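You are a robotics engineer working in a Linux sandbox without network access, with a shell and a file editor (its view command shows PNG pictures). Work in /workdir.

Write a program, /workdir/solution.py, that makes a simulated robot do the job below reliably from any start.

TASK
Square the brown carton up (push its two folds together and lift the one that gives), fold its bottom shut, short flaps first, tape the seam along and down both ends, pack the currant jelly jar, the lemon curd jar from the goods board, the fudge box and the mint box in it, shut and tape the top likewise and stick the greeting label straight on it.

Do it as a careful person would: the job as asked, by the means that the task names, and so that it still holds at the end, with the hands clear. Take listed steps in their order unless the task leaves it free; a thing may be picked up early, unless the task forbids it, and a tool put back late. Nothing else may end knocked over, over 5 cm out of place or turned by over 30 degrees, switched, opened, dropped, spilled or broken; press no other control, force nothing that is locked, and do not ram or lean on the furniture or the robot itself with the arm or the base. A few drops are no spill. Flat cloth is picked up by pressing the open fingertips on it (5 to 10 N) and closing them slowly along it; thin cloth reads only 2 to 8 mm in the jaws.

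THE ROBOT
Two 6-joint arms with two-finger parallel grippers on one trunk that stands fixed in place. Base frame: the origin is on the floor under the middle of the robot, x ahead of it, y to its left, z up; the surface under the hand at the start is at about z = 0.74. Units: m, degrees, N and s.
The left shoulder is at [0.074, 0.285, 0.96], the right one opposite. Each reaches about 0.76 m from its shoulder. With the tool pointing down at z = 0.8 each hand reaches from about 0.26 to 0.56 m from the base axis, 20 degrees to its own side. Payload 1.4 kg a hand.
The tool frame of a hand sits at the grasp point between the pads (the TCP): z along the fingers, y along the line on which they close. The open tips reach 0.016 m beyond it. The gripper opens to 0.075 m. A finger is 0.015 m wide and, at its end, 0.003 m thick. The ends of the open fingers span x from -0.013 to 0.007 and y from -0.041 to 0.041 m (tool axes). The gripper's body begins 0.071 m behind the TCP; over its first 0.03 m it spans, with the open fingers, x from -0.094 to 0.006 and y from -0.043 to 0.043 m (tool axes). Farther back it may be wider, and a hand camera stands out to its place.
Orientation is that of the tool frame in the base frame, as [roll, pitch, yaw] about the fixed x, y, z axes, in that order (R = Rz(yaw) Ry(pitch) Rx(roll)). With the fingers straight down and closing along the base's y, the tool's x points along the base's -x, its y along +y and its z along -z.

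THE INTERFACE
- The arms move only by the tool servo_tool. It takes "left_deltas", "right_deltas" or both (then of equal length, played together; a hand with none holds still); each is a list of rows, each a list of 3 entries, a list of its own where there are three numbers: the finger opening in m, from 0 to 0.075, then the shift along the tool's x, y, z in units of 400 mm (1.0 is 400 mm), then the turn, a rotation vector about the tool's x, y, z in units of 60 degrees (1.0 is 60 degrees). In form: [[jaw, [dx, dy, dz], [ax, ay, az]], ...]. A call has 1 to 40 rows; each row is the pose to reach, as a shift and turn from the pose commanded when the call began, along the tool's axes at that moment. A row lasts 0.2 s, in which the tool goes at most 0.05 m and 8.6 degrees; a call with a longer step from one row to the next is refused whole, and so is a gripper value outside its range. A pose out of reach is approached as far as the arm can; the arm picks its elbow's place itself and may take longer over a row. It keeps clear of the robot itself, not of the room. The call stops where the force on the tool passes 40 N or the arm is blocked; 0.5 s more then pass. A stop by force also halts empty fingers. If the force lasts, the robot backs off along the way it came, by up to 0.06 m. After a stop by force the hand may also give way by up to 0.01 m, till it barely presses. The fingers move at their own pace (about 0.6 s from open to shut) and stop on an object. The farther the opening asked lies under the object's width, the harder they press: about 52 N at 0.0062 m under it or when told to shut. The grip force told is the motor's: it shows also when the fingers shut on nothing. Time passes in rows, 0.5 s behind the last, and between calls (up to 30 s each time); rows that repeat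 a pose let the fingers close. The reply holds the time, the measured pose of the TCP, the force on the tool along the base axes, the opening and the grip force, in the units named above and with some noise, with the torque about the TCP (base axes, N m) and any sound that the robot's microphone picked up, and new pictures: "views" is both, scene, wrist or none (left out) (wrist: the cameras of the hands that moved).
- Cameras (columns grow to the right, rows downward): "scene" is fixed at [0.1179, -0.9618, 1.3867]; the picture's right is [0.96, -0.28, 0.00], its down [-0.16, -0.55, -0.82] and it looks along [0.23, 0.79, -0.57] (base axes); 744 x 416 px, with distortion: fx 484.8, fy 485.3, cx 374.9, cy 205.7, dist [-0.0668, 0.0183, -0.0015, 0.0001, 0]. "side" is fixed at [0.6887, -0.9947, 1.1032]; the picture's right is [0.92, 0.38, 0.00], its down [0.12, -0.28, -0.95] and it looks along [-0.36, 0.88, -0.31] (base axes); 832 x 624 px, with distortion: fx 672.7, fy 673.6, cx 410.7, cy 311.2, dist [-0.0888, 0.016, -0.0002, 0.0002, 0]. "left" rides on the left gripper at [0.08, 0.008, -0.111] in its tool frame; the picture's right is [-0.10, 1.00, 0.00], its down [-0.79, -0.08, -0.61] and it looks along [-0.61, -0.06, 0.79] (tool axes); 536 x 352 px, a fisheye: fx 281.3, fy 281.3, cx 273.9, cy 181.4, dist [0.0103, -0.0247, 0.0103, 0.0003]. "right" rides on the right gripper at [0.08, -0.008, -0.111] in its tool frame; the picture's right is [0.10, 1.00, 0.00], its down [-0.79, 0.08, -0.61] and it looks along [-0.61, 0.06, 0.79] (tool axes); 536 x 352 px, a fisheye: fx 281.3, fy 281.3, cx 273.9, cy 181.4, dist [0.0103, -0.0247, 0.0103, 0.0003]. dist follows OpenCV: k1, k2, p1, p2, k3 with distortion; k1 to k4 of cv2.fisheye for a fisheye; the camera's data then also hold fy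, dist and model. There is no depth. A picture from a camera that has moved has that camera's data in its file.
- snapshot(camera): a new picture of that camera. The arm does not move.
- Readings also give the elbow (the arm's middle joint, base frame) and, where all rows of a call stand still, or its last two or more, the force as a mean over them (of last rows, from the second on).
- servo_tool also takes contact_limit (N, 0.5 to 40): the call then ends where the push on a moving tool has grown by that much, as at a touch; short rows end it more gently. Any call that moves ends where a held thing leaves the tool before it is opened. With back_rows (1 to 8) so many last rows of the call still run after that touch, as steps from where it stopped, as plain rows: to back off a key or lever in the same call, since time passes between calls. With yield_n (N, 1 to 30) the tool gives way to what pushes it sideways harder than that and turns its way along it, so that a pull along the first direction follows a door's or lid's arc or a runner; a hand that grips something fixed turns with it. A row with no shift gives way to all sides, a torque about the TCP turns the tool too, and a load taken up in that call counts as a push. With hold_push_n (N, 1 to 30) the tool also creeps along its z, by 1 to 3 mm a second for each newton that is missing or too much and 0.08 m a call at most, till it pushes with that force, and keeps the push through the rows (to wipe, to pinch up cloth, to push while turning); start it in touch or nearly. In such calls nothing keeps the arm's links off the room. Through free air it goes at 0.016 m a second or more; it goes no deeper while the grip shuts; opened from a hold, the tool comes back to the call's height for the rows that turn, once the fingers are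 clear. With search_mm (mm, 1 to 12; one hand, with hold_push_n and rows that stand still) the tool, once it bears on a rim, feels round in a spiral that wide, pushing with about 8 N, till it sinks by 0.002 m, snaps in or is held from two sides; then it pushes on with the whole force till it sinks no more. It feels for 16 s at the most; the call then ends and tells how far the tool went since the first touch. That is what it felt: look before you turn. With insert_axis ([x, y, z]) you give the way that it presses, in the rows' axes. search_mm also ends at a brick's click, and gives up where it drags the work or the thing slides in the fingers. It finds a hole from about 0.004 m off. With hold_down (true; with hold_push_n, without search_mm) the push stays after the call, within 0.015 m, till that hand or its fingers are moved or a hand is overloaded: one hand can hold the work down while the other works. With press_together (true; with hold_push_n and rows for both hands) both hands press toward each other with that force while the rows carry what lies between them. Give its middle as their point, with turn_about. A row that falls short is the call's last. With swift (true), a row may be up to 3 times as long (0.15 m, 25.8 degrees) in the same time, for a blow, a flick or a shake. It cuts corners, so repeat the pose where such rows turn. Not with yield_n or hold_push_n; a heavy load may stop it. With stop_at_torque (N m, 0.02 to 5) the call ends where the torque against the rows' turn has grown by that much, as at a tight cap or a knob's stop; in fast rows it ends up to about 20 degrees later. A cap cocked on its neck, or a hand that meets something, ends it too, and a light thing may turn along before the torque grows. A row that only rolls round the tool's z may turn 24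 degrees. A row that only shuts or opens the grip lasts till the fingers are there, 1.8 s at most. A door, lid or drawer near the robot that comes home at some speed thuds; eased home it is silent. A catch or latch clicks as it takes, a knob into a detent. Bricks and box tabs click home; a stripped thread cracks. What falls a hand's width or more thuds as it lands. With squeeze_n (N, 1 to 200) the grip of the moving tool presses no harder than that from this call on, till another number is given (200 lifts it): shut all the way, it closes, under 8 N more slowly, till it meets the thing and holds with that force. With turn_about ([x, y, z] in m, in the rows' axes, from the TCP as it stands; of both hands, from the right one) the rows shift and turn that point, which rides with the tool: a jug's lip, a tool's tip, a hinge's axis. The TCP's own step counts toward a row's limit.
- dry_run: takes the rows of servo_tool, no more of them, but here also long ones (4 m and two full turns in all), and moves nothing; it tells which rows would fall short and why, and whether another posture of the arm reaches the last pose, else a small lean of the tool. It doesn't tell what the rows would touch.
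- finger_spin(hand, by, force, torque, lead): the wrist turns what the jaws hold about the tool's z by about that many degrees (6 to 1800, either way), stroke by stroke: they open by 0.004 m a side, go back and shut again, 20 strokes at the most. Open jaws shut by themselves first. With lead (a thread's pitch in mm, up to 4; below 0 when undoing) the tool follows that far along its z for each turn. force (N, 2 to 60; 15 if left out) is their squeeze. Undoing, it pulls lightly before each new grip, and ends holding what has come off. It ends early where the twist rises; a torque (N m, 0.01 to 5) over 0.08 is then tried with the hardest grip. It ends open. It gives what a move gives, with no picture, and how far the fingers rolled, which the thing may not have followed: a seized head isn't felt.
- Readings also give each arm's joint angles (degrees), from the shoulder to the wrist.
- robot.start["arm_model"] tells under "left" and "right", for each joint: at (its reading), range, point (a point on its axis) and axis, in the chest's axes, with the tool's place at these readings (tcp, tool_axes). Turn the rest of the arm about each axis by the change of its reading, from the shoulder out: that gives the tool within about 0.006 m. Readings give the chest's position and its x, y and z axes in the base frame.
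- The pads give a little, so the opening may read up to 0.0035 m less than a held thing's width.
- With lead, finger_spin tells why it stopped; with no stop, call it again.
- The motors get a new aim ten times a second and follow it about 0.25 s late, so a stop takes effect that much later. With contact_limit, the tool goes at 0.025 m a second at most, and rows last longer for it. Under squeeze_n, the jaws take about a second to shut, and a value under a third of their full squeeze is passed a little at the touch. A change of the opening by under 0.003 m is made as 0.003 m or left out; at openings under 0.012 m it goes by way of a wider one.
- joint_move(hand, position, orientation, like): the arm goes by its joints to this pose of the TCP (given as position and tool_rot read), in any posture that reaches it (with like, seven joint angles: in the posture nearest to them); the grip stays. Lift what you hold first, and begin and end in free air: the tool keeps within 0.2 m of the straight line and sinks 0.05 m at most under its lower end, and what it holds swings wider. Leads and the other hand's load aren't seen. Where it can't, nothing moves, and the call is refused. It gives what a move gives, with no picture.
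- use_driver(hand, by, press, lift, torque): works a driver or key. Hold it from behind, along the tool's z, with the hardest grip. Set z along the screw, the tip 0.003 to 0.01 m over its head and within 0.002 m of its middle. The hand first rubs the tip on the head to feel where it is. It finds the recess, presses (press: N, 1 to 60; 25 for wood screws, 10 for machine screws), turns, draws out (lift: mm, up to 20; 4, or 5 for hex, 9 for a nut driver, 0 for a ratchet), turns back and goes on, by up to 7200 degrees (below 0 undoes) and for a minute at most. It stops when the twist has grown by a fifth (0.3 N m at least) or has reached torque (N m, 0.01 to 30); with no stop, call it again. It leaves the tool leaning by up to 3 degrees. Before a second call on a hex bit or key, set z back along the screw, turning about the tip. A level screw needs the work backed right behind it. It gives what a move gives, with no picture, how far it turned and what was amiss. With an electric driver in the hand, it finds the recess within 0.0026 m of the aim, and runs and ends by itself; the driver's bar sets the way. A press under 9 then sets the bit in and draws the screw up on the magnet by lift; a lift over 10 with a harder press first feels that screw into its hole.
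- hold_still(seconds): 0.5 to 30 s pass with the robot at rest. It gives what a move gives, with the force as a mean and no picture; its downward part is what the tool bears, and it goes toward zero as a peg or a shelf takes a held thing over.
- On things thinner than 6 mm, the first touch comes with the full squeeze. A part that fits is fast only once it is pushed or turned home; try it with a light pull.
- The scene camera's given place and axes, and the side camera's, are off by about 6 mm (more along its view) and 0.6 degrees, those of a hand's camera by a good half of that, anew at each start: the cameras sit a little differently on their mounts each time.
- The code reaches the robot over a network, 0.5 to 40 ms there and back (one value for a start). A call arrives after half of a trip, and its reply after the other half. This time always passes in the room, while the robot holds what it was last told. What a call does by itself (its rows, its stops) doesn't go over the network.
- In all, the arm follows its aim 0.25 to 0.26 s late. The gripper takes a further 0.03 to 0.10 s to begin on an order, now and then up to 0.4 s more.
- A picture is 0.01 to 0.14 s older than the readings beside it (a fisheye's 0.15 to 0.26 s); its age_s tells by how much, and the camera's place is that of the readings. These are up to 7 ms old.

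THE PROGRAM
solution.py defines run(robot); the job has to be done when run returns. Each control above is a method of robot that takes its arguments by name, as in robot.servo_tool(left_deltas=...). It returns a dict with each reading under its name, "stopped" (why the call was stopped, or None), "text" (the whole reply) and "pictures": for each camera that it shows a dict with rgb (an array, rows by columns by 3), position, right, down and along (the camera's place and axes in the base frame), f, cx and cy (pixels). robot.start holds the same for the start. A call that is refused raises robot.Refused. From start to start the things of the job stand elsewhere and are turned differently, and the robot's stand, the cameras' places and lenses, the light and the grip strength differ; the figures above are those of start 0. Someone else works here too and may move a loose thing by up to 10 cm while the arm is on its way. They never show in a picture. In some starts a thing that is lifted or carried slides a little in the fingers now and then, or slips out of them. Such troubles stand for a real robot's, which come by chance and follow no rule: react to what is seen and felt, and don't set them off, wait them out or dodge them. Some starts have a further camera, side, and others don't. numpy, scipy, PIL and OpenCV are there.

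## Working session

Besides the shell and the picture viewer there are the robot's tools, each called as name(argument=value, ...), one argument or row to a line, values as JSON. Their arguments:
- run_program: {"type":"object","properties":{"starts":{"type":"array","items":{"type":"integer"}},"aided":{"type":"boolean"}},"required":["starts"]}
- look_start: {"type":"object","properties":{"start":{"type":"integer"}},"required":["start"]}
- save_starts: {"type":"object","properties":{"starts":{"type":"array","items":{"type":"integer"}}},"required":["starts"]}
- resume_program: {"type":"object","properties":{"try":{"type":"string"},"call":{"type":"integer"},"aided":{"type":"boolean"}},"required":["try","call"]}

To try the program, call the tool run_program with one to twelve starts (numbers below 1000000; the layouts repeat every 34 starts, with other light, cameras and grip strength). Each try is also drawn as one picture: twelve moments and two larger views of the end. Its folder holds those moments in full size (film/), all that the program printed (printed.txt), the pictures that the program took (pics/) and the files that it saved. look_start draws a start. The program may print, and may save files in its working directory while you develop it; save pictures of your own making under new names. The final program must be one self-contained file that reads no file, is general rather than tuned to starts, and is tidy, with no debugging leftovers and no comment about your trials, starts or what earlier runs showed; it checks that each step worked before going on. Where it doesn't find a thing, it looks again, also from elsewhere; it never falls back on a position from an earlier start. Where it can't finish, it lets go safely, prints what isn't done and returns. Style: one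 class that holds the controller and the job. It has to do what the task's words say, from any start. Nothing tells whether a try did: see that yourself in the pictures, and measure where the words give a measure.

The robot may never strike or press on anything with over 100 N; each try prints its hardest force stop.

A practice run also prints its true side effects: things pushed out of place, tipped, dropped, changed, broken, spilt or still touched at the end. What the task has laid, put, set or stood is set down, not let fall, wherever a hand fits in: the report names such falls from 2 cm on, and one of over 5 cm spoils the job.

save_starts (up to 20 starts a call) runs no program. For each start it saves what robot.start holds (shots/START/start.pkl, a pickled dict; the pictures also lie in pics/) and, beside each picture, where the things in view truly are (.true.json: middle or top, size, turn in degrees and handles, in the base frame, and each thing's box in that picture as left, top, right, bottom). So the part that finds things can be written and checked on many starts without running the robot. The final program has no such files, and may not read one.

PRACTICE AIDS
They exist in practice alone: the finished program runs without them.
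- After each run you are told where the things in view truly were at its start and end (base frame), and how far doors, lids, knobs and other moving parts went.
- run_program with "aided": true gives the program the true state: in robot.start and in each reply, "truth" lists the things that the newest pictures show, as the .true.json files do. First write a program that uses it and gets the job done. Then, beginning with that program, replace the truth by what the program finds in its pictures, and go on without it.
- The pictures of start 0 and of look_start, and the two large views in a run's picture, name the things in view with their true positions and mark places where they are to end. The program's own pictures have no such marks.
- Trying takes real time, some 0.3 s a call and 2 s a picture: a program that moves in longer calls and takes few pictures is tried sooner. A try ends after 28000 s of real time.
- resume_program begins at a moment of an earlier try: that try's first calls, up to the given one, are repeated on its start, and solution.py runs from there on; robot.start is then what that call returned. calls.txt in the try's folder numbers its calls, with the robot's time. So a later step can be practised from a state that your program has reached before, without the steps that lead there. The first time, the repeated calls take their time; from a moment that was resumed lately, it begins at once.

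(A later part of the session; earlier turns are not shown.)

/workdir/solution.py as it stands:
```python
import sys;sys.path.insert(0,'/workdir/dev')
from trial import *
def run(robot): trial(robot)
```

```bash
cd /workdir; cat dev/trial.py; cat dev/build.py
```

```text
"runs the job's steps with checkpoints and compares what is seen with the truth"
import sys;sys.path.insert(0,'/workdir/dev')
from exp import *
from paper import true_frame,TN
import time,traceback
def fmt(v,k=1):return '['+' '.join(f'{x:.0f}' for x in np.ravel(v)*k)+']'
T0=time.time()
Unfinished=RuntimeError
class Cap(BaseException):pass
class Trial(X):
    last_fit=0;cap=2000;verbose=();seen={}
    def say(s,*a,quiet=False):
        a=(f"[{s.robot.n}] {s.reply['time']:.0f}s"+(f" real {time.time()-T0:.0f} cpu {time.process_time():.0f}" if a[0]=='CK' else ''),*a)
        print(*a,file=open('log.txt','a'))
        if not quiet:print(*a)
    def snap(s,n):
        v=super().snap(n);s.seen={**s.seen,**s.robot.truth};return v
    def true_carton(s):
        t=s.seen;a=[t[k]['now'] if 'back' not in k else 180-t[k]['now'] for k in t if k.endswith('wall')];sh=90-a[0] if a else s.shear
        A,B,bends=[],[],{}
        for k in HINGE:
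            n='brown carton'+('' if k=='front' else f' {k} wall')
            if n in t:A.append(s.wall(k,sh)[0][:3,3]);B.append(t[n]['centre'])
            for e in ENDS:
                f=t.get(f'brown carton {k} {e} flap')
                if f:F=s.flap(e,k,f['now'],sh);A+=[F[:3,3],place(F,[0,0,.038])];B+=[f['pivot'],f['centre']];bends[e,k]=f['now']
        if len(A)<4:return None
        A,B=np.array(A),np.array(B);R=Rotation.align_vectors(B-B.mean(0),A-A.mean(0))[0].as_matrix();F=pose(B.mean(0)-R@A.mean(0),R)
        if F[:3,0]@s.at['carton'][:3,0]<0:F=F@pose(matrix=spin(2,180));bends={(e,OPPOSITE[k]):v for (e,k),v in bends.items()}
        return F,sh,bends
    def compare(s,tag,F=None):
        T=s.true_carton();F=s.at['carton'] if F is None else F
        if T is None:return s.say(tag,'no truth')
        calm=np.abs((F-T[0])[:3,3]).max()<.009 and np.linalg.norm(rotvec(F[:3,:3]@T[0][:3,:3].T))<.05 and s.last_fit>.45 and tag.endswith(('(1)','(2)')) and tag.startswith(('pack','lower_in','crease','fold'))
        s.say(tag,fmt(F[:3,3],1e3),round(heading(F[:3,0])),'err',fmt((F-T[0])[:3,3],1e3),fmt(np.degrees(rotvec(F[:3,:3]@T[0][:3,:3].T))),f'shear {s.shear:.0f}/{T[1]:.0f} fit {s.last_fit:.2f}',
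              ' '.join(f'{e[0]}{k[0]}{s.bends[e,k]:.0f}/{v:.0f}' for (e,k),v in T[2].items() if (abs(v)>4 or s.bends[e,k]) and not (e=='bottom' and s.at['carton'][2,2]>-.5 and v>85)),quiet=calm)
    def inspect(s,expected,*a,**k):
        s.seen={};k0=getattr(s,'looks',0);V=[];snap=s.snap
        s.snap=lambda n:V.append(snap(n)) or V[-1]
        before=dict(shear=s.shear,bends=dict(s.bends),obstacles=dict(s.obstacles))
        try:return super().inspect(expected,*a,**k)
        finally:
            del s.snap;s.compare(f'{sys._getframe(1).f_code.co_name}({len(V)})')
            for v in V:v.fields={}
            pickle.dump(dict(V=V,expected=expected,a=a,k=k,before=before,truth=s.true_carton(),got=s.at['carton']),open(f'look{s.robot.n}.pkl','wb'))
    def locate(s,name,*a):
        s.seen={};F=super().locate(name,*a);s.check(name);return F
    def report(s,name,e):
        s.say('TROUBLE',name,repr(e),[f'{f.name}:{f.lineno}' for f in traceback.extract_tb(e.__traceback__)[1:]]);s.ck(f'trouble{s.robot.n}')
    def confirm(s,views,name,frame,*a):
        F=super().confirm(views,name,frame,*a)
        if frame is not None:
            e=''
            if TN.get(name,name) in s.seen and name!='carton':
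                T=true_frame(s.seen,name);G=frame if F is None else F;e=f"err{fmt((G-T)[:2,3],1e3)} {wrap(heading(G[:3,0])-heading(T[:3,0]),SHAPES[name][2] or 1):.0f}"
            s.say('confirm',name,len(views),f'fit {s.fits:.2f}','NO' if F is None else 'moved'+fmt((F-frame)[:2,3],1e3),e,quiet=F is not None)
        return F
    def recognise(s,*a,**k):
        s.last_fit=0;return super().recognise(*a,**k)
    def size_up(s,*a,**k):
        r=super().size_up(*a,**k);s.last_fit=max(s.last_fit,r[1]);return r
    def gauge_gun(s):
        A=s.load['right'].frame;s.seen={};V=[];snap=s.snap;s.snap=lambda n:V.append(snap(n)) or V[-1]
        try:super().gauge_gun()
        finally:del s.snap
        D=inverse(A)@s.load['right'].frame;t=s.seen.get('red tape gun');W=s.tool('right')@s.load['right'].frame;e=''
        if t:e=f"truth centre{fmt(place(inverse(W),t['centre'])-[-.0333,-.007,.029],1e3)} handle{fmt(place(inverse(W),t['handles'][0]),1e3)}"
        big=np.abs(place(D,ROLLER)-ROLLER).max()>.003
        s.say('gauge',f'n{len(s.gun_marks[0])} hub',fmt(place(D,.029*UP)-.029*UP,1e3),f'turn {np.degrees(rotvec(D[:3,:3]))[1]:.1f} roller',fmt(place(D,ROLLER)-ROLLER,1e3),e,quiet=not big and 'gauge' not in s.verbose)
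        V[0].fields={};pickle.dump(dict(V=V[0],tool=s.tool('right'),A=A,got=s.load['right'].frame,t=t),open(f'gauge{s.robot.n}.pkl','wb'))
    def match(s,*a,**k):
        r=super().match(*a,**k);s.fits=r[1];return r
    def check(s,name):
        if TN.get(name,name) in s.seen:
            T=true_frame(s.seen,name);F=s.at[name];s.say('found',name,fmt(F[:2,3],1e3),'err',fmt((F-T)[:2,3],1e3),round(wrap(heading(F[:3,0])-heading(T[:3,0]),SHAPES[name][2] or 1)))
    def look_around(s):
        s.seen=dict(s.robot.truth);super().look_around();s.compare('flat')
        pickle.dump(dict(edge=s.edge,leaflet=s.obstacles.get('leaflet'),at=s.at,T=s.seen),open('room.pkl','wb'))
    def play(s,paths,**k):
        if s.reply['time']>s.cap:raise Cap
        heard=len(s.sounds);r=super().play(paths,**k);f=sys._getframe(1)
        while f.f_code.co_name in('line','lean','grip','play'):f=f.f_back
        while f.f_code.co_name in('sweep','go','roll','dab','bear','stamp','<genexpr>','hover','poise') :f=f.f_back
        s.say(f'{f.f_code.co_name}:{f.f_lineno}',*[f"{h[0]}{fmt(s.point(h,s.bearing[h]),1e3)} e{fmt(s.miss(h),1e3)} o{np.linalg.norm((s.sent[h]-s.read_pose(h))[:3,3])*1e3:.0f}/{np.degrees(np.linalg.norm(rotvec(s.sent[h][:3,:3]@s.read_pose(h)[:3,:3].T))):.0f} r{np.degrees(np.linalg.norm(rotvec(s.tool(h)[:3,:3]@s.aimed(h)[:3,:3].T))):.0f} w{s.width(h)*1e3:.1f}"+(f" F{fmt(s.reply[h+'_ft_force'])} q{fmt(np.degrees(s.solve(h,s.stand[h]@s.sent[h])[0]-s.solve(h,s.stand[h]@s.read_pose(h))[0]))}" if s.push[h].any() else '') for h in paths],*s.sounds[heard:],'' if r else 'STOP '+str(s.reply['stopped']),quiet=r and f.f_code.co_name not in s.verbose)
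        return r
    def ck(s,name):
        d={k:v for k,v in s.__dict__.items() if k not in('robot','verbose')};d['n']=s.robot.n;d['truth']=s.robot.truth
        pickle.dump(d,open(name+'.pkl','wb'));s.say('CK',name,quiet=True)
def trial(robot,ck=None,stop=99,verbose=(),cls=Trial):
    me=os.getcwd().split('_start')[-1]
    if isinstance(ck,dict):ck=ck[int(me)];ck=f"{ck.split('/')[0]}_start{me}/{ck.split('/')[1]}"
    import shutil;shutil.copy('/workdir/dev/packer.py','packer_copy.txt');b=cls(robot,ck);b.verbose=verbose
    for k,(name,step) in list(enumerate(b.steps()))[int(ck.split('/s')[-1])+1 if ck else 0:stop+1]:
        try:
            if not b.attempt(name,step):raise Unfinished('given up')
        except (Exception,Cap) as e:
            b.say('FAILED',name,repr(e),[f'{f.name}:{f.lineno}' for f in traceback.extract_tb(e.__traceback__)[1:]]);b.ck('failed');break
        b.ck(f's{k}')
    return b
import glob,sys,os
_s=''.join(open(f).read() for f in sorted(glob.glob('/workdir/src/*.py')))
_p='/workdir/solution.py' if len(sys.argv)>1 else '/workdir/dev/packer.py'
if not os.path.exists(_p) or open(_p).read()!=_s:open(f'{_p}.{os.getpid()}','w').write(_s);os.replace(f'{_p}.{os.getpid()}',_p)
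```

run_program(
  starts=[69,71,72,74],
  aided=true,
)

```text
start 69: the program ran to its end; ended at 2001 s after 891 calls; force stops 1, the hardest at 40 N; side effects: visit gun is still touched; picture: runs/087_start69/film.png
truly, at the start (base frame, m): currant jelly jar middle [0.531, 0.016, 0.784], turned -179.0 degrees; brown carton inside top [0.418, -0.169, 0.818], turned -98.0 degrees; lemon curd jar middle [0.441, 0.014, 0.784], turned -179.0 degrees; fudge box middle [0.529, 0.111, 0.769], turned -179.0 degrees; mint box middle [0.439, 0.109, 0.769], turned -179.0 degrees; greeting label middle [0.646, 0.109, 0.815], turned -83.0 degrees; brown carton left bottom flap middle [0.383, -0.134, 0.748], turned to 0.0 degrees (shut 90.0, open 0.0); brown carton front bottom flap middle [0.375, -0.163, 0.742], turned to 0.0 degrees (shut 90.0, open 0.0); brown carton left wall middle [0.467, -0.145, 0.748], turned to 2.0 degrees (shut 90.0, open 0.0); brown carton back bottom flap middle [0.354, -0.312, 0.751], turned to 0.0 degrees (shut 90.0, open 0.0); brown carton right bottom flap middle [0.354, -0.342, 0.744], turned to -0.0 degrees (shut 90.0, open 0.0); brown carton back wall middle [0.442, -0.324, 0.751], turned to 178.0 degrees (shut 90.0, open 0.0); brown carton left top flap middle [0.551, -0.157, 0.748], turned to 0.0 degrees (shut 90.0, open 0.0); brown carton front top flap middle [0.551, -0.187, 0.742], turned to 0.0 degrees (shut 90.0, open 0.0); brown carton right wall middle [0.438, -0.354, 0.744], turned to 2.0 degrees (shut 90.0, open 0.0); goods board middle [0.485, 0.062, 0.744], turned -179.0 degrees
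truly, at the end (base frame, m): brown carton middle [0.504, -0.189, 0.792], turned -56.0 degrees; currant jelly jar middle [0.474, -0.293, 0.783], turned -22.0 degrees; brown carton inside top [0.441, -0.233, 0.748], turned -56.0 degrees; lemon curd jar middle [0.41, -0.258, 0.779], turned 98.0 degrees; fudge box middle [0.437, -0.152, 0.768], turned 33.0 degrees; mint box middle [0.383, -0.194, 0.768], turned 32.0 degrees; greeting label middle [0.646, 0.109, 0.815], turned -83.0 degrees; brown carton front top flap middle [0.473, -0.211, 0.843], turned to 90.3 degrees (shut 90.0, open 0.0); brown carton left top flap middle [0.403, -0.176, 0.839], turned to 90.0 degrees (shut 90.0, open 0.0); red tape gun middle [0.533, -0.366, 0.947], turned -60.0 degrees; brown carton back top flap middle [0.41, -0.256, 0.843], turned to 90.3 degrees (shut 90.0, open 0.0); brown carton left wall middle [0.381, -0.145, 0.792], turned to 89.2 degrees (shut 90.0, open 0.0); brown carton right top flap middle [0.48, -0.29, 0.839], turned to 90.0 degrees (shut 90.0, open 0.0); brown carton front bottom flap middle [0.473, -0.211, 0.742], turned to 90.0 degrees (shut 90.0, open 0.0); brown carton left bottom flap middle [0.403, -0.176, 0.745], turned to 89.7 degrees (shut 90.0, open 0.0); brown carton back wall middle [0.378, -0.278, 0.792], turned to 90.8 degrees (shut 90.0, open 0.0)
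truly, parts that move: brown carton left bottom flap turns from 90 (shut) to 0 (open) degrees: 0 at the start, -5.9 to 133.5 on the way, 89.7 at the end; brown carton front bottom flap turns from 90 (shut) to 0 (open) degrees: 0 at the start, -4.1 to 90.3 on the way, 90 at the end; brown carton left wall turns from 90 (shut) to 0 (open) degrees: 2 at the start, 2 to 135 on the way, 89.2 at the end; brown carton back bottom flap turns from 90 (shut) to 0 (open) degrees: 0 at the start, -7.4 to 90.3 on the way, 90 at the end; brown carton right bottom flap turns from 90 (shut) to 0 (open) degrees: -0 at the start, -0.1 to 130.3 on the way, 89.7 at the end; brown carton back wall turns from 90 (shut) to 0 (open) degrees: 178 at the start, 45 to 178 on the way, 90.8 at the end; brown carton left top flap turns from 90 (shut) to 0 (open) degrees: 0 at the start, -1.7 to 130 on the way, 90 at the end; brown carton front top flap turns from 90 (shut) to 0 (open) degrees: 0 at the start, -0.9 to 90.3 on the way, 90.3 at the end
e
[258] 562s pin_and_swing(2) [582 -239 746] -85 err [-2 4 -0] [0 -0 -0] shear 88/88 fit 0.60 
[258] 562s TROUBLE squaring the carton RuntimeError('the carton does not open') ['square:1490']
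[268] 584s recover(2) [583 -237 746] -85 err [-2 5 -0] [0 -0 0] shear 88/88 fit 0.52 
[279] 606s drag(2) [564 -255 746] -82 err [-1 7 -0] [-0 -0 0] shear 88/88 fit 0.55 
[290] 629s drag(2) [467 -275 746] -83 err [-1 5 -0] [-0 -0 0] shear 88/88 fit 0.54 
[320] 680s pin_and_swing(2) [465 -223 816] -84 err [-2 3 -0] [-0 -0 0] shear 15/15 fit 0.60 
[335] 720s carry(2) [410 -226 867] -23 err [-4 4 1] [0 -0 1] shear 9/9 fit 0.79 
[348] 748s carry(2) [416 -220 867] -48 err [-2 6 1] [0 -0 -1] shear 11/10 fit 0.74 
[412] 933s fold(2) [427 -213 867] 129 err [-1 5 1] [0 -0 1] shear 4/2 fit 0.44 br84/88 bl84/88 bb40/45 bf46/40
[451] 1010s gauge n345 hub [-1 1 -2] turn 1.0 roller [-1 1 -3] truth centre[-3 6 3] handle[-130 -18 30]
[476] 1046s gauge n345 hub [1 1 2] turn -1.0 roller [1 1 3] truth centre[-5 6 2] handle[-131 -19 31]
[493] 1080s TROUBLE taping its bottom RuntimeError('the carton gives way under the roller') ['<lambda>:2363', 'tape:2065', 'lay_tape:2036', 'tape_wall:1987', '<genexpr>:1987', 'stamp:1965', 'bear:1958']
[510] 1117s recover(2) [455 -213 867] 140 err [1 3 1] [-0 0 0] shear 4/2 fit 0.53 br90/90 bl90/90 bb90/90 bf90/90
[524] 1145s shove(2) [422 -217 867] 133 err [-3 5 1] [0 -0 0] shear 4/2 fit 0.38 br90/90 bl90/90 bb90/90 bf90/90
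[595] 1292s tape(2) [426 -218 867] 133 err [1 4 1] [0 -0 0] shear 4/2 fit 0.46 br90/90 bl90/90 bb90/90 bf90/90
[609] 1322s shove(2) [434 -219 867] 119 err [-3 5 1] [0 -0 0] shear 4/2 fit 0.52 br90/90 bl90/90 bb90/90 bf90/90
[625] 1360s turn_over(2) [470 -196 818] 118 err [-3 6 0] [0 0 -0] shear 4/2 fit 0.47 
[641] 1401s turn_over(2) [494 -181 793] 114 err [-3 7 0] [0 -0 -2] shear 4/2 fit 0.49 
[655] 1434s shove(2) [436 -225 793] 125 err [-3 7 0] [-0 0 -0] shear 4/2 fit 0.62 
[691] 1509s found currant jelly jar [470 -286] err [-3 5] 0
[718] 1567s found lemon curd jar [406 -250] err [-4 9] 0
[757] 1654s found fudge box [428 -146] err [-3 6] 1
[791] 1733s found mint box [378 -189] err [-3 4] 0
[876] 1974s gauge n345 hub [-0 1 -2] turn 1.0 roller [-0 1 -3] truth centre[-2 6 -1] handle[-128 -18 27]
[888] 1995s gauge n345 hub [-1 1 -2] turn 1.0 roller [-1 1 -3] truth centre[-1 6 0] handle[-127 -18 26]
[891] 2001s FAILED taping its top Cap() ['attempt:2414', '<lambda>:2367', 'tape:2065', 'lay_tape:2024', 'steady:1924', 'line:609', 'play:80']

start 71: the program ran to its end; ended at 2001 s after 870 calls; force stops 0; side effects: none; picture: runs/087_start71/film.png
truly, at the start (base frame, m): brown carton middle [0.469, -0.156, 0.742], turned -86.0 degrees; currant jelly jar middle [0.5, 0.061, 0.784], turned 170.0 degrees; brown carton inside top [0.425, -0.159, 0.818], turned -86.0 degrees; lemon curd jar middle [0.411, 0.077, 0.784], turned 170.0 degrees; fudge box middle [0.516, 0.155, 0.769], turned 170.0 degrees; mint box middle [0.427, 0.17, 0.769], turned 170.0 degrees; greeting label middle [0.71, 0.081, 0.815], turned -79.0 degrees; brown carton left bottom flap middle [0.382, -0.132, 0.748], turned to 0.0 degrees (shut 90.0, open 0.0); brown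 carton front bottom flap middle [0.38, -0.162, 0.742], turned to 0.0 degrees (shut 90.0, open 0.0); brown carton back bottom flap middle [0.391, -0.312, 0.751], turned to 0.0 degrees (shut 90.0, open 0.0); brown carton left wall middle [0.467, -0.126, 0.748], turned to 2.0 degrees (shut 90.0, open 0.0); brown carton right bottom flap middle [0.397, -0.341, 0.744], turned to -0.0 degrees (shut 90.0, open 0.0); brown carton back wall middle [0.479, -0.305, 0.751], turned to 178.0 degrees (shut 90.0, open 0.0); brown carton right wall middle [0.482, -0.336, 0.744], turned to 2.0 degrees (shut 90.0, open 0.0); brown carton left top flap middle [0.552, -0.12, 0.748], turned to 0.0 degrees (shut 90.0, open 0.0); brown carton front top flap middle [0.558, -0.15, 0.742], turned to 0.0 degrees (shut 90.0, open 0.0)
truly, at the end (base frame, m): brown carton middle [0.385, -0.249, 0.792], turned 131.0 degrees; currant jelly jar middle [0.492, -0.242, 0.783], turned 116.0 degrees; brown carton inside top [0.442, -0.198, 0.748], turned 131.0 degrees; lemon curd jar middle [0.426, -0.22, 0.781], turned 74.0 degrees; fudge box middle [0.43, -0.118, 0.768], turned 39.0 degrees; greeting label middle [0.71, 0.081, 0.815], turned -79.0 degrees; red tape gun middle [0.319, -0.533, 0.769], turned 37.0 degrees; brown carton left wall middle [0.513, -0.279, 0.792], turned to 89.7 degrees (shut 90.0, open 0.0); brown carton front bottom flap middle [0.413, -0.224, 0.742], turned to 90.0 degrees (shut 90.0, open 0.0); brown carton front top flap middle [0.407, -0.229, 0.867], turned to 52.0 degrees (shut 90.0, open 0.0); brown carton left bottom flap middle [0.487, -0.25, 0.745], turned to 89.7 degrees (shut 90.0, open 0.0); brown carton left top flap middle [0.487, -0.25, 0.841], turned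 to 87.3 degrees (shut 90.0, open 0.0); goods board middle [0.463, 0.115, 0.744], turned 170.0 degrees; brown carton right bottom flap middle [0.397, -0.146, 0.745], turned to 89.7 degrees (shut 90.0, open 0.0); brown carton back bottom flap middle [0.471, -0.172, 0.742], turned to 90.0 degrees (shut 90.0, open 0.0)
truly, parts that move: brown carton left bottom flap turns from 90 (shut) to 0 (open) degrees: 0 at the start, -3.2 to 134 on the way, 89.7 at the end; brown carton front bottom flap turns from 90 (shut) to 0 (open) degrees: 0 at the start, -7.8 to 90.3 on the way, 90 at the end; brown carton back bottom flap turns from 90 (shut) to 0 (open) degrees: 0 at the start, -1.1 to 90.3 on the way, 90 at the end; brown carton left wall turns from 90 (shut) to 0 (open) degrees: 2 at the start, 2 to 133.6 on the way, 89.7 at the end; brown carton right bottom flap turns from 90 (shut) to 0 (open) degrees: -0 at the start, -0.8 to 130.4 on the way, 89.7 at the end; brown carton back wall turns from 90 (shut) to 0 (open) degrees: 178 at the start, 46.4 to 178 on the way, 90.3 at the end; brown carton right wall turns from 90 (shut) to 0 (open) degrees: 2 at the start, 2 to 133.6 on the way, 89.7 at the end; brown carton left top flap turns from 90 (shut) to 0 (open) degrees: 0 at the start, 0 to 105.9 on the way, 87.3 at the end
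44 -200 793] 129 err [3 -2 0] [-0 -0 -0] shear 0/0 fit 0.62 tl90/87 tr90/87 tf51/49 tb50/49
[671] 1578s tack:2002 l[412 -164 879] e[4 -5 7] o9/2 r2 w26.5 STOP None
[673] 1585s gauge n341 hub [-0 1 -2] turn 1.0 roller [-0 1 -3] truth centre[-4 -0 2] handle[-131 -26 31]
[681] 1598s TROUBLE taping its top RuntimeError('the carton gives way under the roller') ['<lambda>:2367', 'tape:2064', 'tack:2008', 'tape_along:1973', 'stamp:1965', 'bear:1958']
[697] 1632s recover(2) [442 -199 793] 129 err [2 -1 1] [0 -0 0] shear 0/0 fit 0.72 tl90/87 tr90/87 tf52/50 tb51/51
[710] 1660s tack:2002 l[409 -164 879] e[3 -5 7] o9/2 r2 w26.5 STOP None
[712] 1668s gauge n342 hub [-0 1 -2] turn 1.0 roller [-0 1 -3] truth centre[-5 0 1] handle[-132 -25 29]
[720] 1680s TROUBLE taping its top RuntimeError('the carton gives way under the roller') ['<lambda>:2367', 'tape:2064', 'tack:2008', 'tape_along:1973', 'stamp:1965', 'bear:1958']
[736] 1715s recover(2) [442 -199 793] 129 err [2 -1 0] [-0 -0 -0] shear 0/0 fit 0.70 tl90/87 tr90/87 tf53/51 tb52/52
[749] 1743s tack:2002 l[410 -166 880] e[3 -5 8] o10/2 r2 w26.5 STOP None
[758] 1761s TROUBLE taping its top RuntimeError('the carton gives way under the roller') ['<lambda>:2367', 'tape:2064', 'tack:2008', 'tape_along:1973', 'stamp:1965', 'bear:1958']
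[774] 1795s recover(2) [441 -199 793] 128 err [2 -1 1] [-0 -0 0] shear 0/0 fit 0.70 tl90/87 tr90/87 tf53/52 tb53/52
[787] 1823s tack:2002 l[410 -164 880] e[4 -6 9] o11/2 r2 w26.7 STOP None
[797] 1843s TROUBLE taping its top RuntimeError('the carton gives way under the roller') ['<lambda>:2367', 'tape:2064', 'tack:2008', 'tape_along:1973', 'stamp:1965', 'bear:1958']
[814] 1879s recover(2) [440 -199 793] 127 err [3 -1 0] [-0 -0 0] shear 0/0 fit 0.73 tl90/87 tr90/87 tf53/52 tb53/52
[826] 1904s shove(2) [445 -198 793] 131 err [3 -0 0] [0 -0 0] shear 0/0 fit 0.62 tl90/87 tr90/87 tf53/52 tb53/52
[840] 1936s tack:2002 l[414 -166 879] e[3 -5 8] o9/2 r2 w25.7 STOP None
[842] 1942s gauge n352 hub [-0 1 -12] turn 8.0 roller [-1 1 -27] truth centre[-4 -2 1] handle[-131 -27 28]
[849] 1954s TROUBLE taping its top RuntimeError('the carton gives way under the roller') ['<lambda>:2367', 'tape:2064', 'tack:2008', 'tape_along:1973', 'stamp:1965', 'bear:1958']
[866] 1990s recover(2) [445 -199 793] 131 err [3 -1 0] [-0 -0 -0] shear 0/0 fit 0.71 tl90/87 tr90/87 tf53/52 tb54/53
[870] 2001s FAILED taping its top Cap() ['attempt:2414', '<lambda>:2367', 'tape:2062', 'take_gun:1828', 'grasp:1583', 'grip:667', 'play:80']

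start 72: the program ran to its end; ended at 1444 s after 668 calls; force stops 1, the hardest at 40 N; side effects: none; picture: runs/087_start72/film.png
truly, at the start (base frame, m): brown carton middle [0.413, -0.193, 0.742], turned -105.0 degrees; currant jelly jar middle [0.348, 0.045, 0.784], turned 136.0 degrees; brown carton inside top [0.37, -0.181, 0.818], turned -105.0 degrees; lemon curd jar middle [0.283, 0.108, 0.784], turned 136.0 degrees; fudge box middle [0.414, 0.113, 0.769], turned 136.0 degrees; mint box middle [0.349, 0.176, 0.769], turned 136.0 degrees; greeting label middle [0.586, 0.091, 0.815], turned -100.0 degrees; brown carton left bottom flap middle [0.339, -0.141, 0.748], turned to 0.0 degrees (shut 90.0, open 0.0); brown carton front bottom flap middle [0.327, -0.169, 0.742], turned to 0.0 degrees (shut 90.0, open 0.0); brown carton left wall middle [0.421, -0.164, 0.748], turned to 2.0 degrees (shut 90.0, open 0.0); goods board middle [0.348, 0.11, 0.744], turned 136.0 degrees; brown carton back bottom flap middle [0.287, -0.314, 0.751], turned to 0.0 degrees (shut 90.0, open 0.0); brown carton back wall middle [0.373, -0.337, 0.751], turned to 178.0 degrees (shut 90.0, open 0.0); brown carton right bottom flap middle [0.283, -0.344, 0.744], turned to -0.0 degrees (shut 90.0, open 0.0); brown carton left top flap middle [0.503, -0.186, 0.748], turned to 0.0 degrees (shut 90.0, open 0.0); brown carton front top flap middle [0.498, -0.216, 0.742], turned to 0.0 degrees (shut 90.0, open 0.0)
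truly, at the end (base frame, m): brown carton middle [0.354, -0.273, 0.792], turned 128.0 degrees; currant jelly jar middle [0.455, -0.28, 0.783], turned 170.0 degrees; brown carton inside top [0.414, -0.226, 0.748], turned 128.0 degrees; lemon curd jar middle [0.383, -0.253, 0.781], turned 68.0 degrees; fudge box middle [0.405, -0.148, 0.768], turned -143.0 degrees; mint box middle [0.352, -0.193, 0.768], turned -141.0 degrees; greeting label middle [0.39, -0.246, 0.845], turned -143.0 degrees; red tape gun middle [0.48, -0.557, 0.769], turned 9.0 degrees; brown carton left top flap middle [0.455, -0.279, 0.839], turned to 89.8 degrees (shut 90.0, open 0.0); brown carton front top flap middle [0.384, -0.25, 0.843], turned to 90.1 degrees (shut 90.0, open 0.0); brown carton left wall middle [0.479, -0.309, 0.792], turned to 89.1 degrees (shut 90.0, open 0.0); brown carton left bottom flap middle [0.455, -0.279, 0.745], turned to 89.7 degrees (shut 90.0, open 0.0); brown carton back top flap middle [0.443, -0.2, 0.843], turned to 90.0 degrees (shut 90.0, open 0.0); brown carton front bottom flap middle [0.384, -0.25, 0.742], turned to 90.0 degrees (shut 90.0, open 0.0); brown carton right top flap middle [0.372, -0.171, 0.839], turned to 89.8 degrees (shut 90.0, open 0.0); brown carton back bottom flap middle [0.443, -0.2, 0.742], turned to 90.0 degrees (shut 90.0, open 0.0)
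truly, parts that move: brown carton left bottom flap turns from 90 (shut) to 0 (open) degrees: 0 at the start, -4.9 to 131.1 on the way, 89.7 at the end; brown carton front bottom flap turns from 90 (shut) to 0 (open) degrees: 0 at the start, -5.8 to 90.3 on the way, 90 at the end; brown carton left wall turns from 90 (shut) to 0 (open) degrees: 2 at the start, 2 to 135 on the way, 89.1 at the end; brown carton back bottom flap turns from 90 (shut) to 0 (open) degrees: 0 at the start, -1.4 to 90.2 on the way, 90 at the end; brown carton back wall turns from 90 (shut) to 0 (open) degrees: 178 at the start, 45 to 178 on the way, 90.9 at the end; brown carton right bottom flap turns from 90 (shut) to 0 (open) degrees: -0 at the start, -0 to 131.8 on the way, 89.7 at the end; brown carton left top flap turns from 90 (shut) to 0 (open) degrees: 0 at the start, 0 to 106.1 on the way, 89.8 at the end; brown carton front top flap turns from 90 (shut) to 0 (open) degrees: 0 at the start, 0 to 90.3 on the way, 90.1 at the end
[29] 36s flat [398 -265 746] -105 err [5 -0 -0] [0 0 0] shear 88/88 fit 0.00 
[41] 87s drag(2) [400 -268 746] -113 err [4 -2 -0] [-0 0 0] shear 88/88 fit 0.56 
[58] 118s pin_and_swing:1470 l[314 -156 745] e[0 0 -0] o0/0 r0 w0.0 r[234 -386 747] e[-0 -0 0] o0/0 r0 w0.0 STOP None
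[66] 127s pin_and_swing(2) [413 -257 746] -115 err [5 -2 -0] [0 0 -0] shear 88/88 fit 0.52 
[94] 175s pin_and_swing(2) [442 -211 816] -115 err [5 -2 -0] [-0 -0 0] shear 15/15 fit 0.63 
[107] 210s carry(2) [422 -166 867] 137 err [5 -0 1] [0 -0 -0] shear 9/9 fit 0.80 
[171] 397s fold(2) [428 -160 867] 134 err [5 -0 1] [0 -0 0] shear 2/1 fit 0.42 bl84/87 br84/88 bf45/40 bb42/45
[196] 452s gauge n379 hub [6 1 -3] turn 2.0 roller [5 1 -7] truth centre[-3 -3 1] handle[-130 -27 28]
[259] 559s gauge n379 hub [1 -1 2] turn -1.0 roller [1 -1 3] truth centre[-5 -2 0] handle[-132 -25 29]
[269] 583s tape(2) [428 -161 867] 134 err [5 -0 1] [0 -0 0] shear 2/1 fit 0.59 bl90/90 br90/90 bf90/90 bb90/90
[284] 612s turn_over(2) [455 -136 818] 135 err [5 -1 -0] [0 0 0] shear 2/1 fit 0.68 
[296] 645s shove(2) [418 -224 818] 110 err [5 -1 -0] [0 0 0] shear 2/1 fit 0.69 
[312] 672s turn_over(2) [444 -211 793] 108 err [5 -0 -0] [-0 0 -0] shear 2/1 fit 0.62 
[326] 700s shove(2) [416 -224 793] 119 err [4 -0 -0] [-0 0 -0] shear 2/1 fit 0.65 
[346] 746s found currant jelly jar [449 -288] err [6 -3] 0
[370] 797s found lemon curd jar [381 -250] err [3 0] 0
[407] 879s found fudge box [421 -148] err [4 -1] 1
[444] 958s found mint box [361 -184] err [4 -1] -1
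[522] 1179s shove(2) [418 -226 793] 128 err [4 -0 0] [-0 0 -0] shear 2/1 fit 0.59 tl84/87 tr84/87 tf43/44 tb42/41
[547] 1234s gauge n374 hub [6 1 -2] turn 1.0 roller [6 1 -3] truth centre[-5 -3 2] handle[-131 -27 30]
[607] 1344s tape(2) [417 -226 793] 128 err [3 -1 1] [-0 -0 -0] shear 2/1 fit 0.51 tl90/90 tr90/90 tf90/90 tb90/90
[666] 1440s found tape gun [520 -544] err [9 1] 1

start 74: the program ran to its end; ended at 1552 s after 706 calls; force stops 0; side effects: none; picture: runs/087_start74/film.png
truly, at the start (base frame, m): brown carton middle [0.376, -0.155, 0.742], turned -81.0 degrees; currant jelly jar middle [0.324, 0.143, 0.784], turned 15.0 degrees; brown carton inside top [0.332, -0.163, 0.818], turned -81.0 degrees; lemon curd jar middle [0.411, 0.166, 0.784], turned 15.0 degrees; fudge box middle [0.348, 0.051, 0.769], turned 15.0 degrees; mint box middle [0.435, 0.074, 0.769], turned 15.0 degrees; greeting label middle [0.594, 0.102, 0.815], turned -87.0 degrees; brown carton left bottom flap middle [0.287, -0.139, 0.748], turned to 0.0 degrees (shut 90.0, open 0.0); brown carton front bottom flap middle [0.288, -0.17, 0.742], turned to 0.0 degrees (shut 90.0, open 0.0); brown carton left wall middle [0.371, -0.126, 0.748], turned to 2.0 degrees (shut 90.0, open 0.0); brown carton back bottom flap middle [0.312, -0.318, 0.751], turned to 0.0 degrees (shut 90.0, open 0.0); brown carton left top flap middle [0.455, -0.112, 0.748], turned to 0.0 degrees (shut 90.0, open 0.0); brown carton front top flap middle [0.464, -0.141, 0.742], turned to 0.0 degrees (shut 90.0, open 0.0); brown carton back wall middle [0.4, -0.303, 0.751], turned to 178.0 degrees (shut 90.0, open 0.0); brown carton right bottom flap middle [0.321, -0.347, 0.744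], turned to -0.0 degrees (shut 90.0, open 0.0); brown carton right wall middle [0.405, -0.333, 0.744], turned to 2.0 degrees (shut 90.0, open 0.0)
truly, at the end (base frame, m): brown carton middle [0.391, -0.245, 0.792], turned 130.0 degrees; currant jelly jar middle [0.49, -0.251, 0.783], turned -27.0 degrees; brown carton inside top [0.449, -0.195, 0.748], turned 130.0 degrees; lemon curd jar middle [0.422, -0.223, 0.781], turned 164.0 degrees; fudge box middle [0.435, -0.117, 0.768], turned -141.0 degrees; mint box middle [0.389, -0.165, 0.768], turned 41.0 degrees; greeting label middle [0.426, -0.217, 0.845], turned -140.0 degrees; red tape gun middle [0.448, -0.556, 0.769], turned 4.0 degrees; brown carton front top flap middle [0.42, -0.22, 0.843], turned to 90.1 degrees (shut 90.0, open 0.0); brown carton left top flap middle [0.493, -0.247, 0.839], turned to 89.8 degrees (shut 90.0, open 0.0); brown carton left wall middle [0.518, -0.275, 0.792], turned to 89.1 degrees (shut 90.0, open 0.0); brown carton front bottom flap middle [0.42, -0.22, 0.742], turned to 90.0 degrees (shut 90.0, open 0.0); brown carton left bottom flap middle [0.493, -0.247, 0.745], turned to 89.7 degrees (shut 90.0, open 0.0); brown carton back top flap middle [0.478, -0.168, 0.843], turned to 90.0 degrees (shut 90.0, open 0.0); brown carton right top flap middle [0.405, -0.141, 0.839], turned to 89.8 degrees (shut 90.0, open 0.0); goods board middle [0.379, 0.109, 0.744], turned 15.0 degrees
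truly, parts that move: brown carton left bottom flap turns from 90 (shut) to 0 (open) degrees: 0 at the start, -4.2 to 130.1 on the way, 89.7 at the end; brown carton front bottom flap turns from 90 (shut) to 0 (open) degrees: 0 at the start, -9 to 90.3 on the way, 90 at the end; brown carton left wall turns from 90 (shut) to 0 (open) degrees: 2 at the start, 2 to 135 on the way, 89.1 at the end; brown carton back bottom flap turns from 90 (shut) to 0 (open) degrees: 0 at the start, -1.2 to 90.3 on the way, 90 at the end; brown carton left top flap turns from 90 (shut) to 0 (open) degrees: 0 at the start, 0 to 106.4 on the way, 89.8 at the end; brown carton front top flap turns from 90 (shut) to 0 (open) degrees: 0 at the start, -0.2 to 90.3 on the way, 90.1 at the end; brown carton back wall turns from 90 (shut) to 0 (open) degrees: 178 at the start, 45 to 178 on the way, 90.9 at the end; brown carton right bottom flap turns from 90 (shut) to 0 (open) degrees: -0 at the start, -1.3 to 131.7 on the way, 89.7 at the end
[29] 36s flat [384 -230 746] -81 err [-4 -1 -0] [-0 -0 -0] shear 88/88 fit 0.00 
[41] 94s drag(2) [404 -250 746] -110 err [-2 -1 -0] [-0 0 0] shear 88/88 fit 0.56 
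[71] 143s pin_and_swing(2) [424 -202 816] -111 err [-4 -3 -0] [-0 0 0] shear 15/15 fit 0.53 
[85] 186s carry(2) [420 -178 867] 137 err [-3 -3 1] [0 -0 -0] shear 9/10 fit 0.79 
[98] 228s crease:1701 r[430 -241 947] e[0 -0 0] o0/0 r0 w28.8 STOP None
[181] 457s shove(2) [419 -177 867] 136 err [-3 -2 1] [-0 0 -0] shear 2/2 fit 0.73 bl84/88 br84/88 bf44/40 bb43/45
[280] 641s tape(2) [420 -178 867] 136 err [-2 -2 1] [0 -0 0] shear 2/2 fit 0.62 bl90/90 br90/90 bf90/90 bb90/90
[292] 664s shove(2) [437 -192 867] 119 err [-3 -2 1] [0 -0 0] shear 2/2 fit 0.81 bl90/90 br90/90 bf90/90 bb90/90
[307] 697s turn_over(2) [468 -176 818] 119 err [-2 -2 -0] [0 0 1] shear 2/2 fit 0.65 
[323] 733s turn_over(2) [494 -164 793] 117 err [-2 -3 0] [-0 0 0] shear 2/2 fit 0.70 
[337] 758s shove(2) [446 -196 793] 130 err [-4 -1 0] [-0 0 0] shear 2/2 fit 0.61 
[357] 803s found currant jelly jar [488 -255] err [-2 -2] 0
[392] 876s found lemon curd jar [417 -226] err [-6 1] 0
[418] 933s found fudge box [434 -119] err [-3 -1] 0
[455] 1008s found mint box [390 -167] err [-1 -1] 0
[558] 1286s shove(2) [447 -197 793] 131 err [-2 -2 0] [-0 -0 0] shear 2/1 fit 0.66 tl84/87 tr84/87 tf46/44 tb44/43
[633] 1427s gauge n342 hub [-0 -1 -2] turn 1.0 roller [-0 -1 -3] truth centre[-3 1 -3] handle[-130 -22 25]
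[643] 1450s tape(2) [447 -197 793] 130 err [-3 -2 1] [-0 -0 -0] shear 2/1 fit 0.53 tl90/90 tr90/90 tf90/90 tb90/90
[704] 1549s found tape gun [482 -545] err [2 1] 1
```

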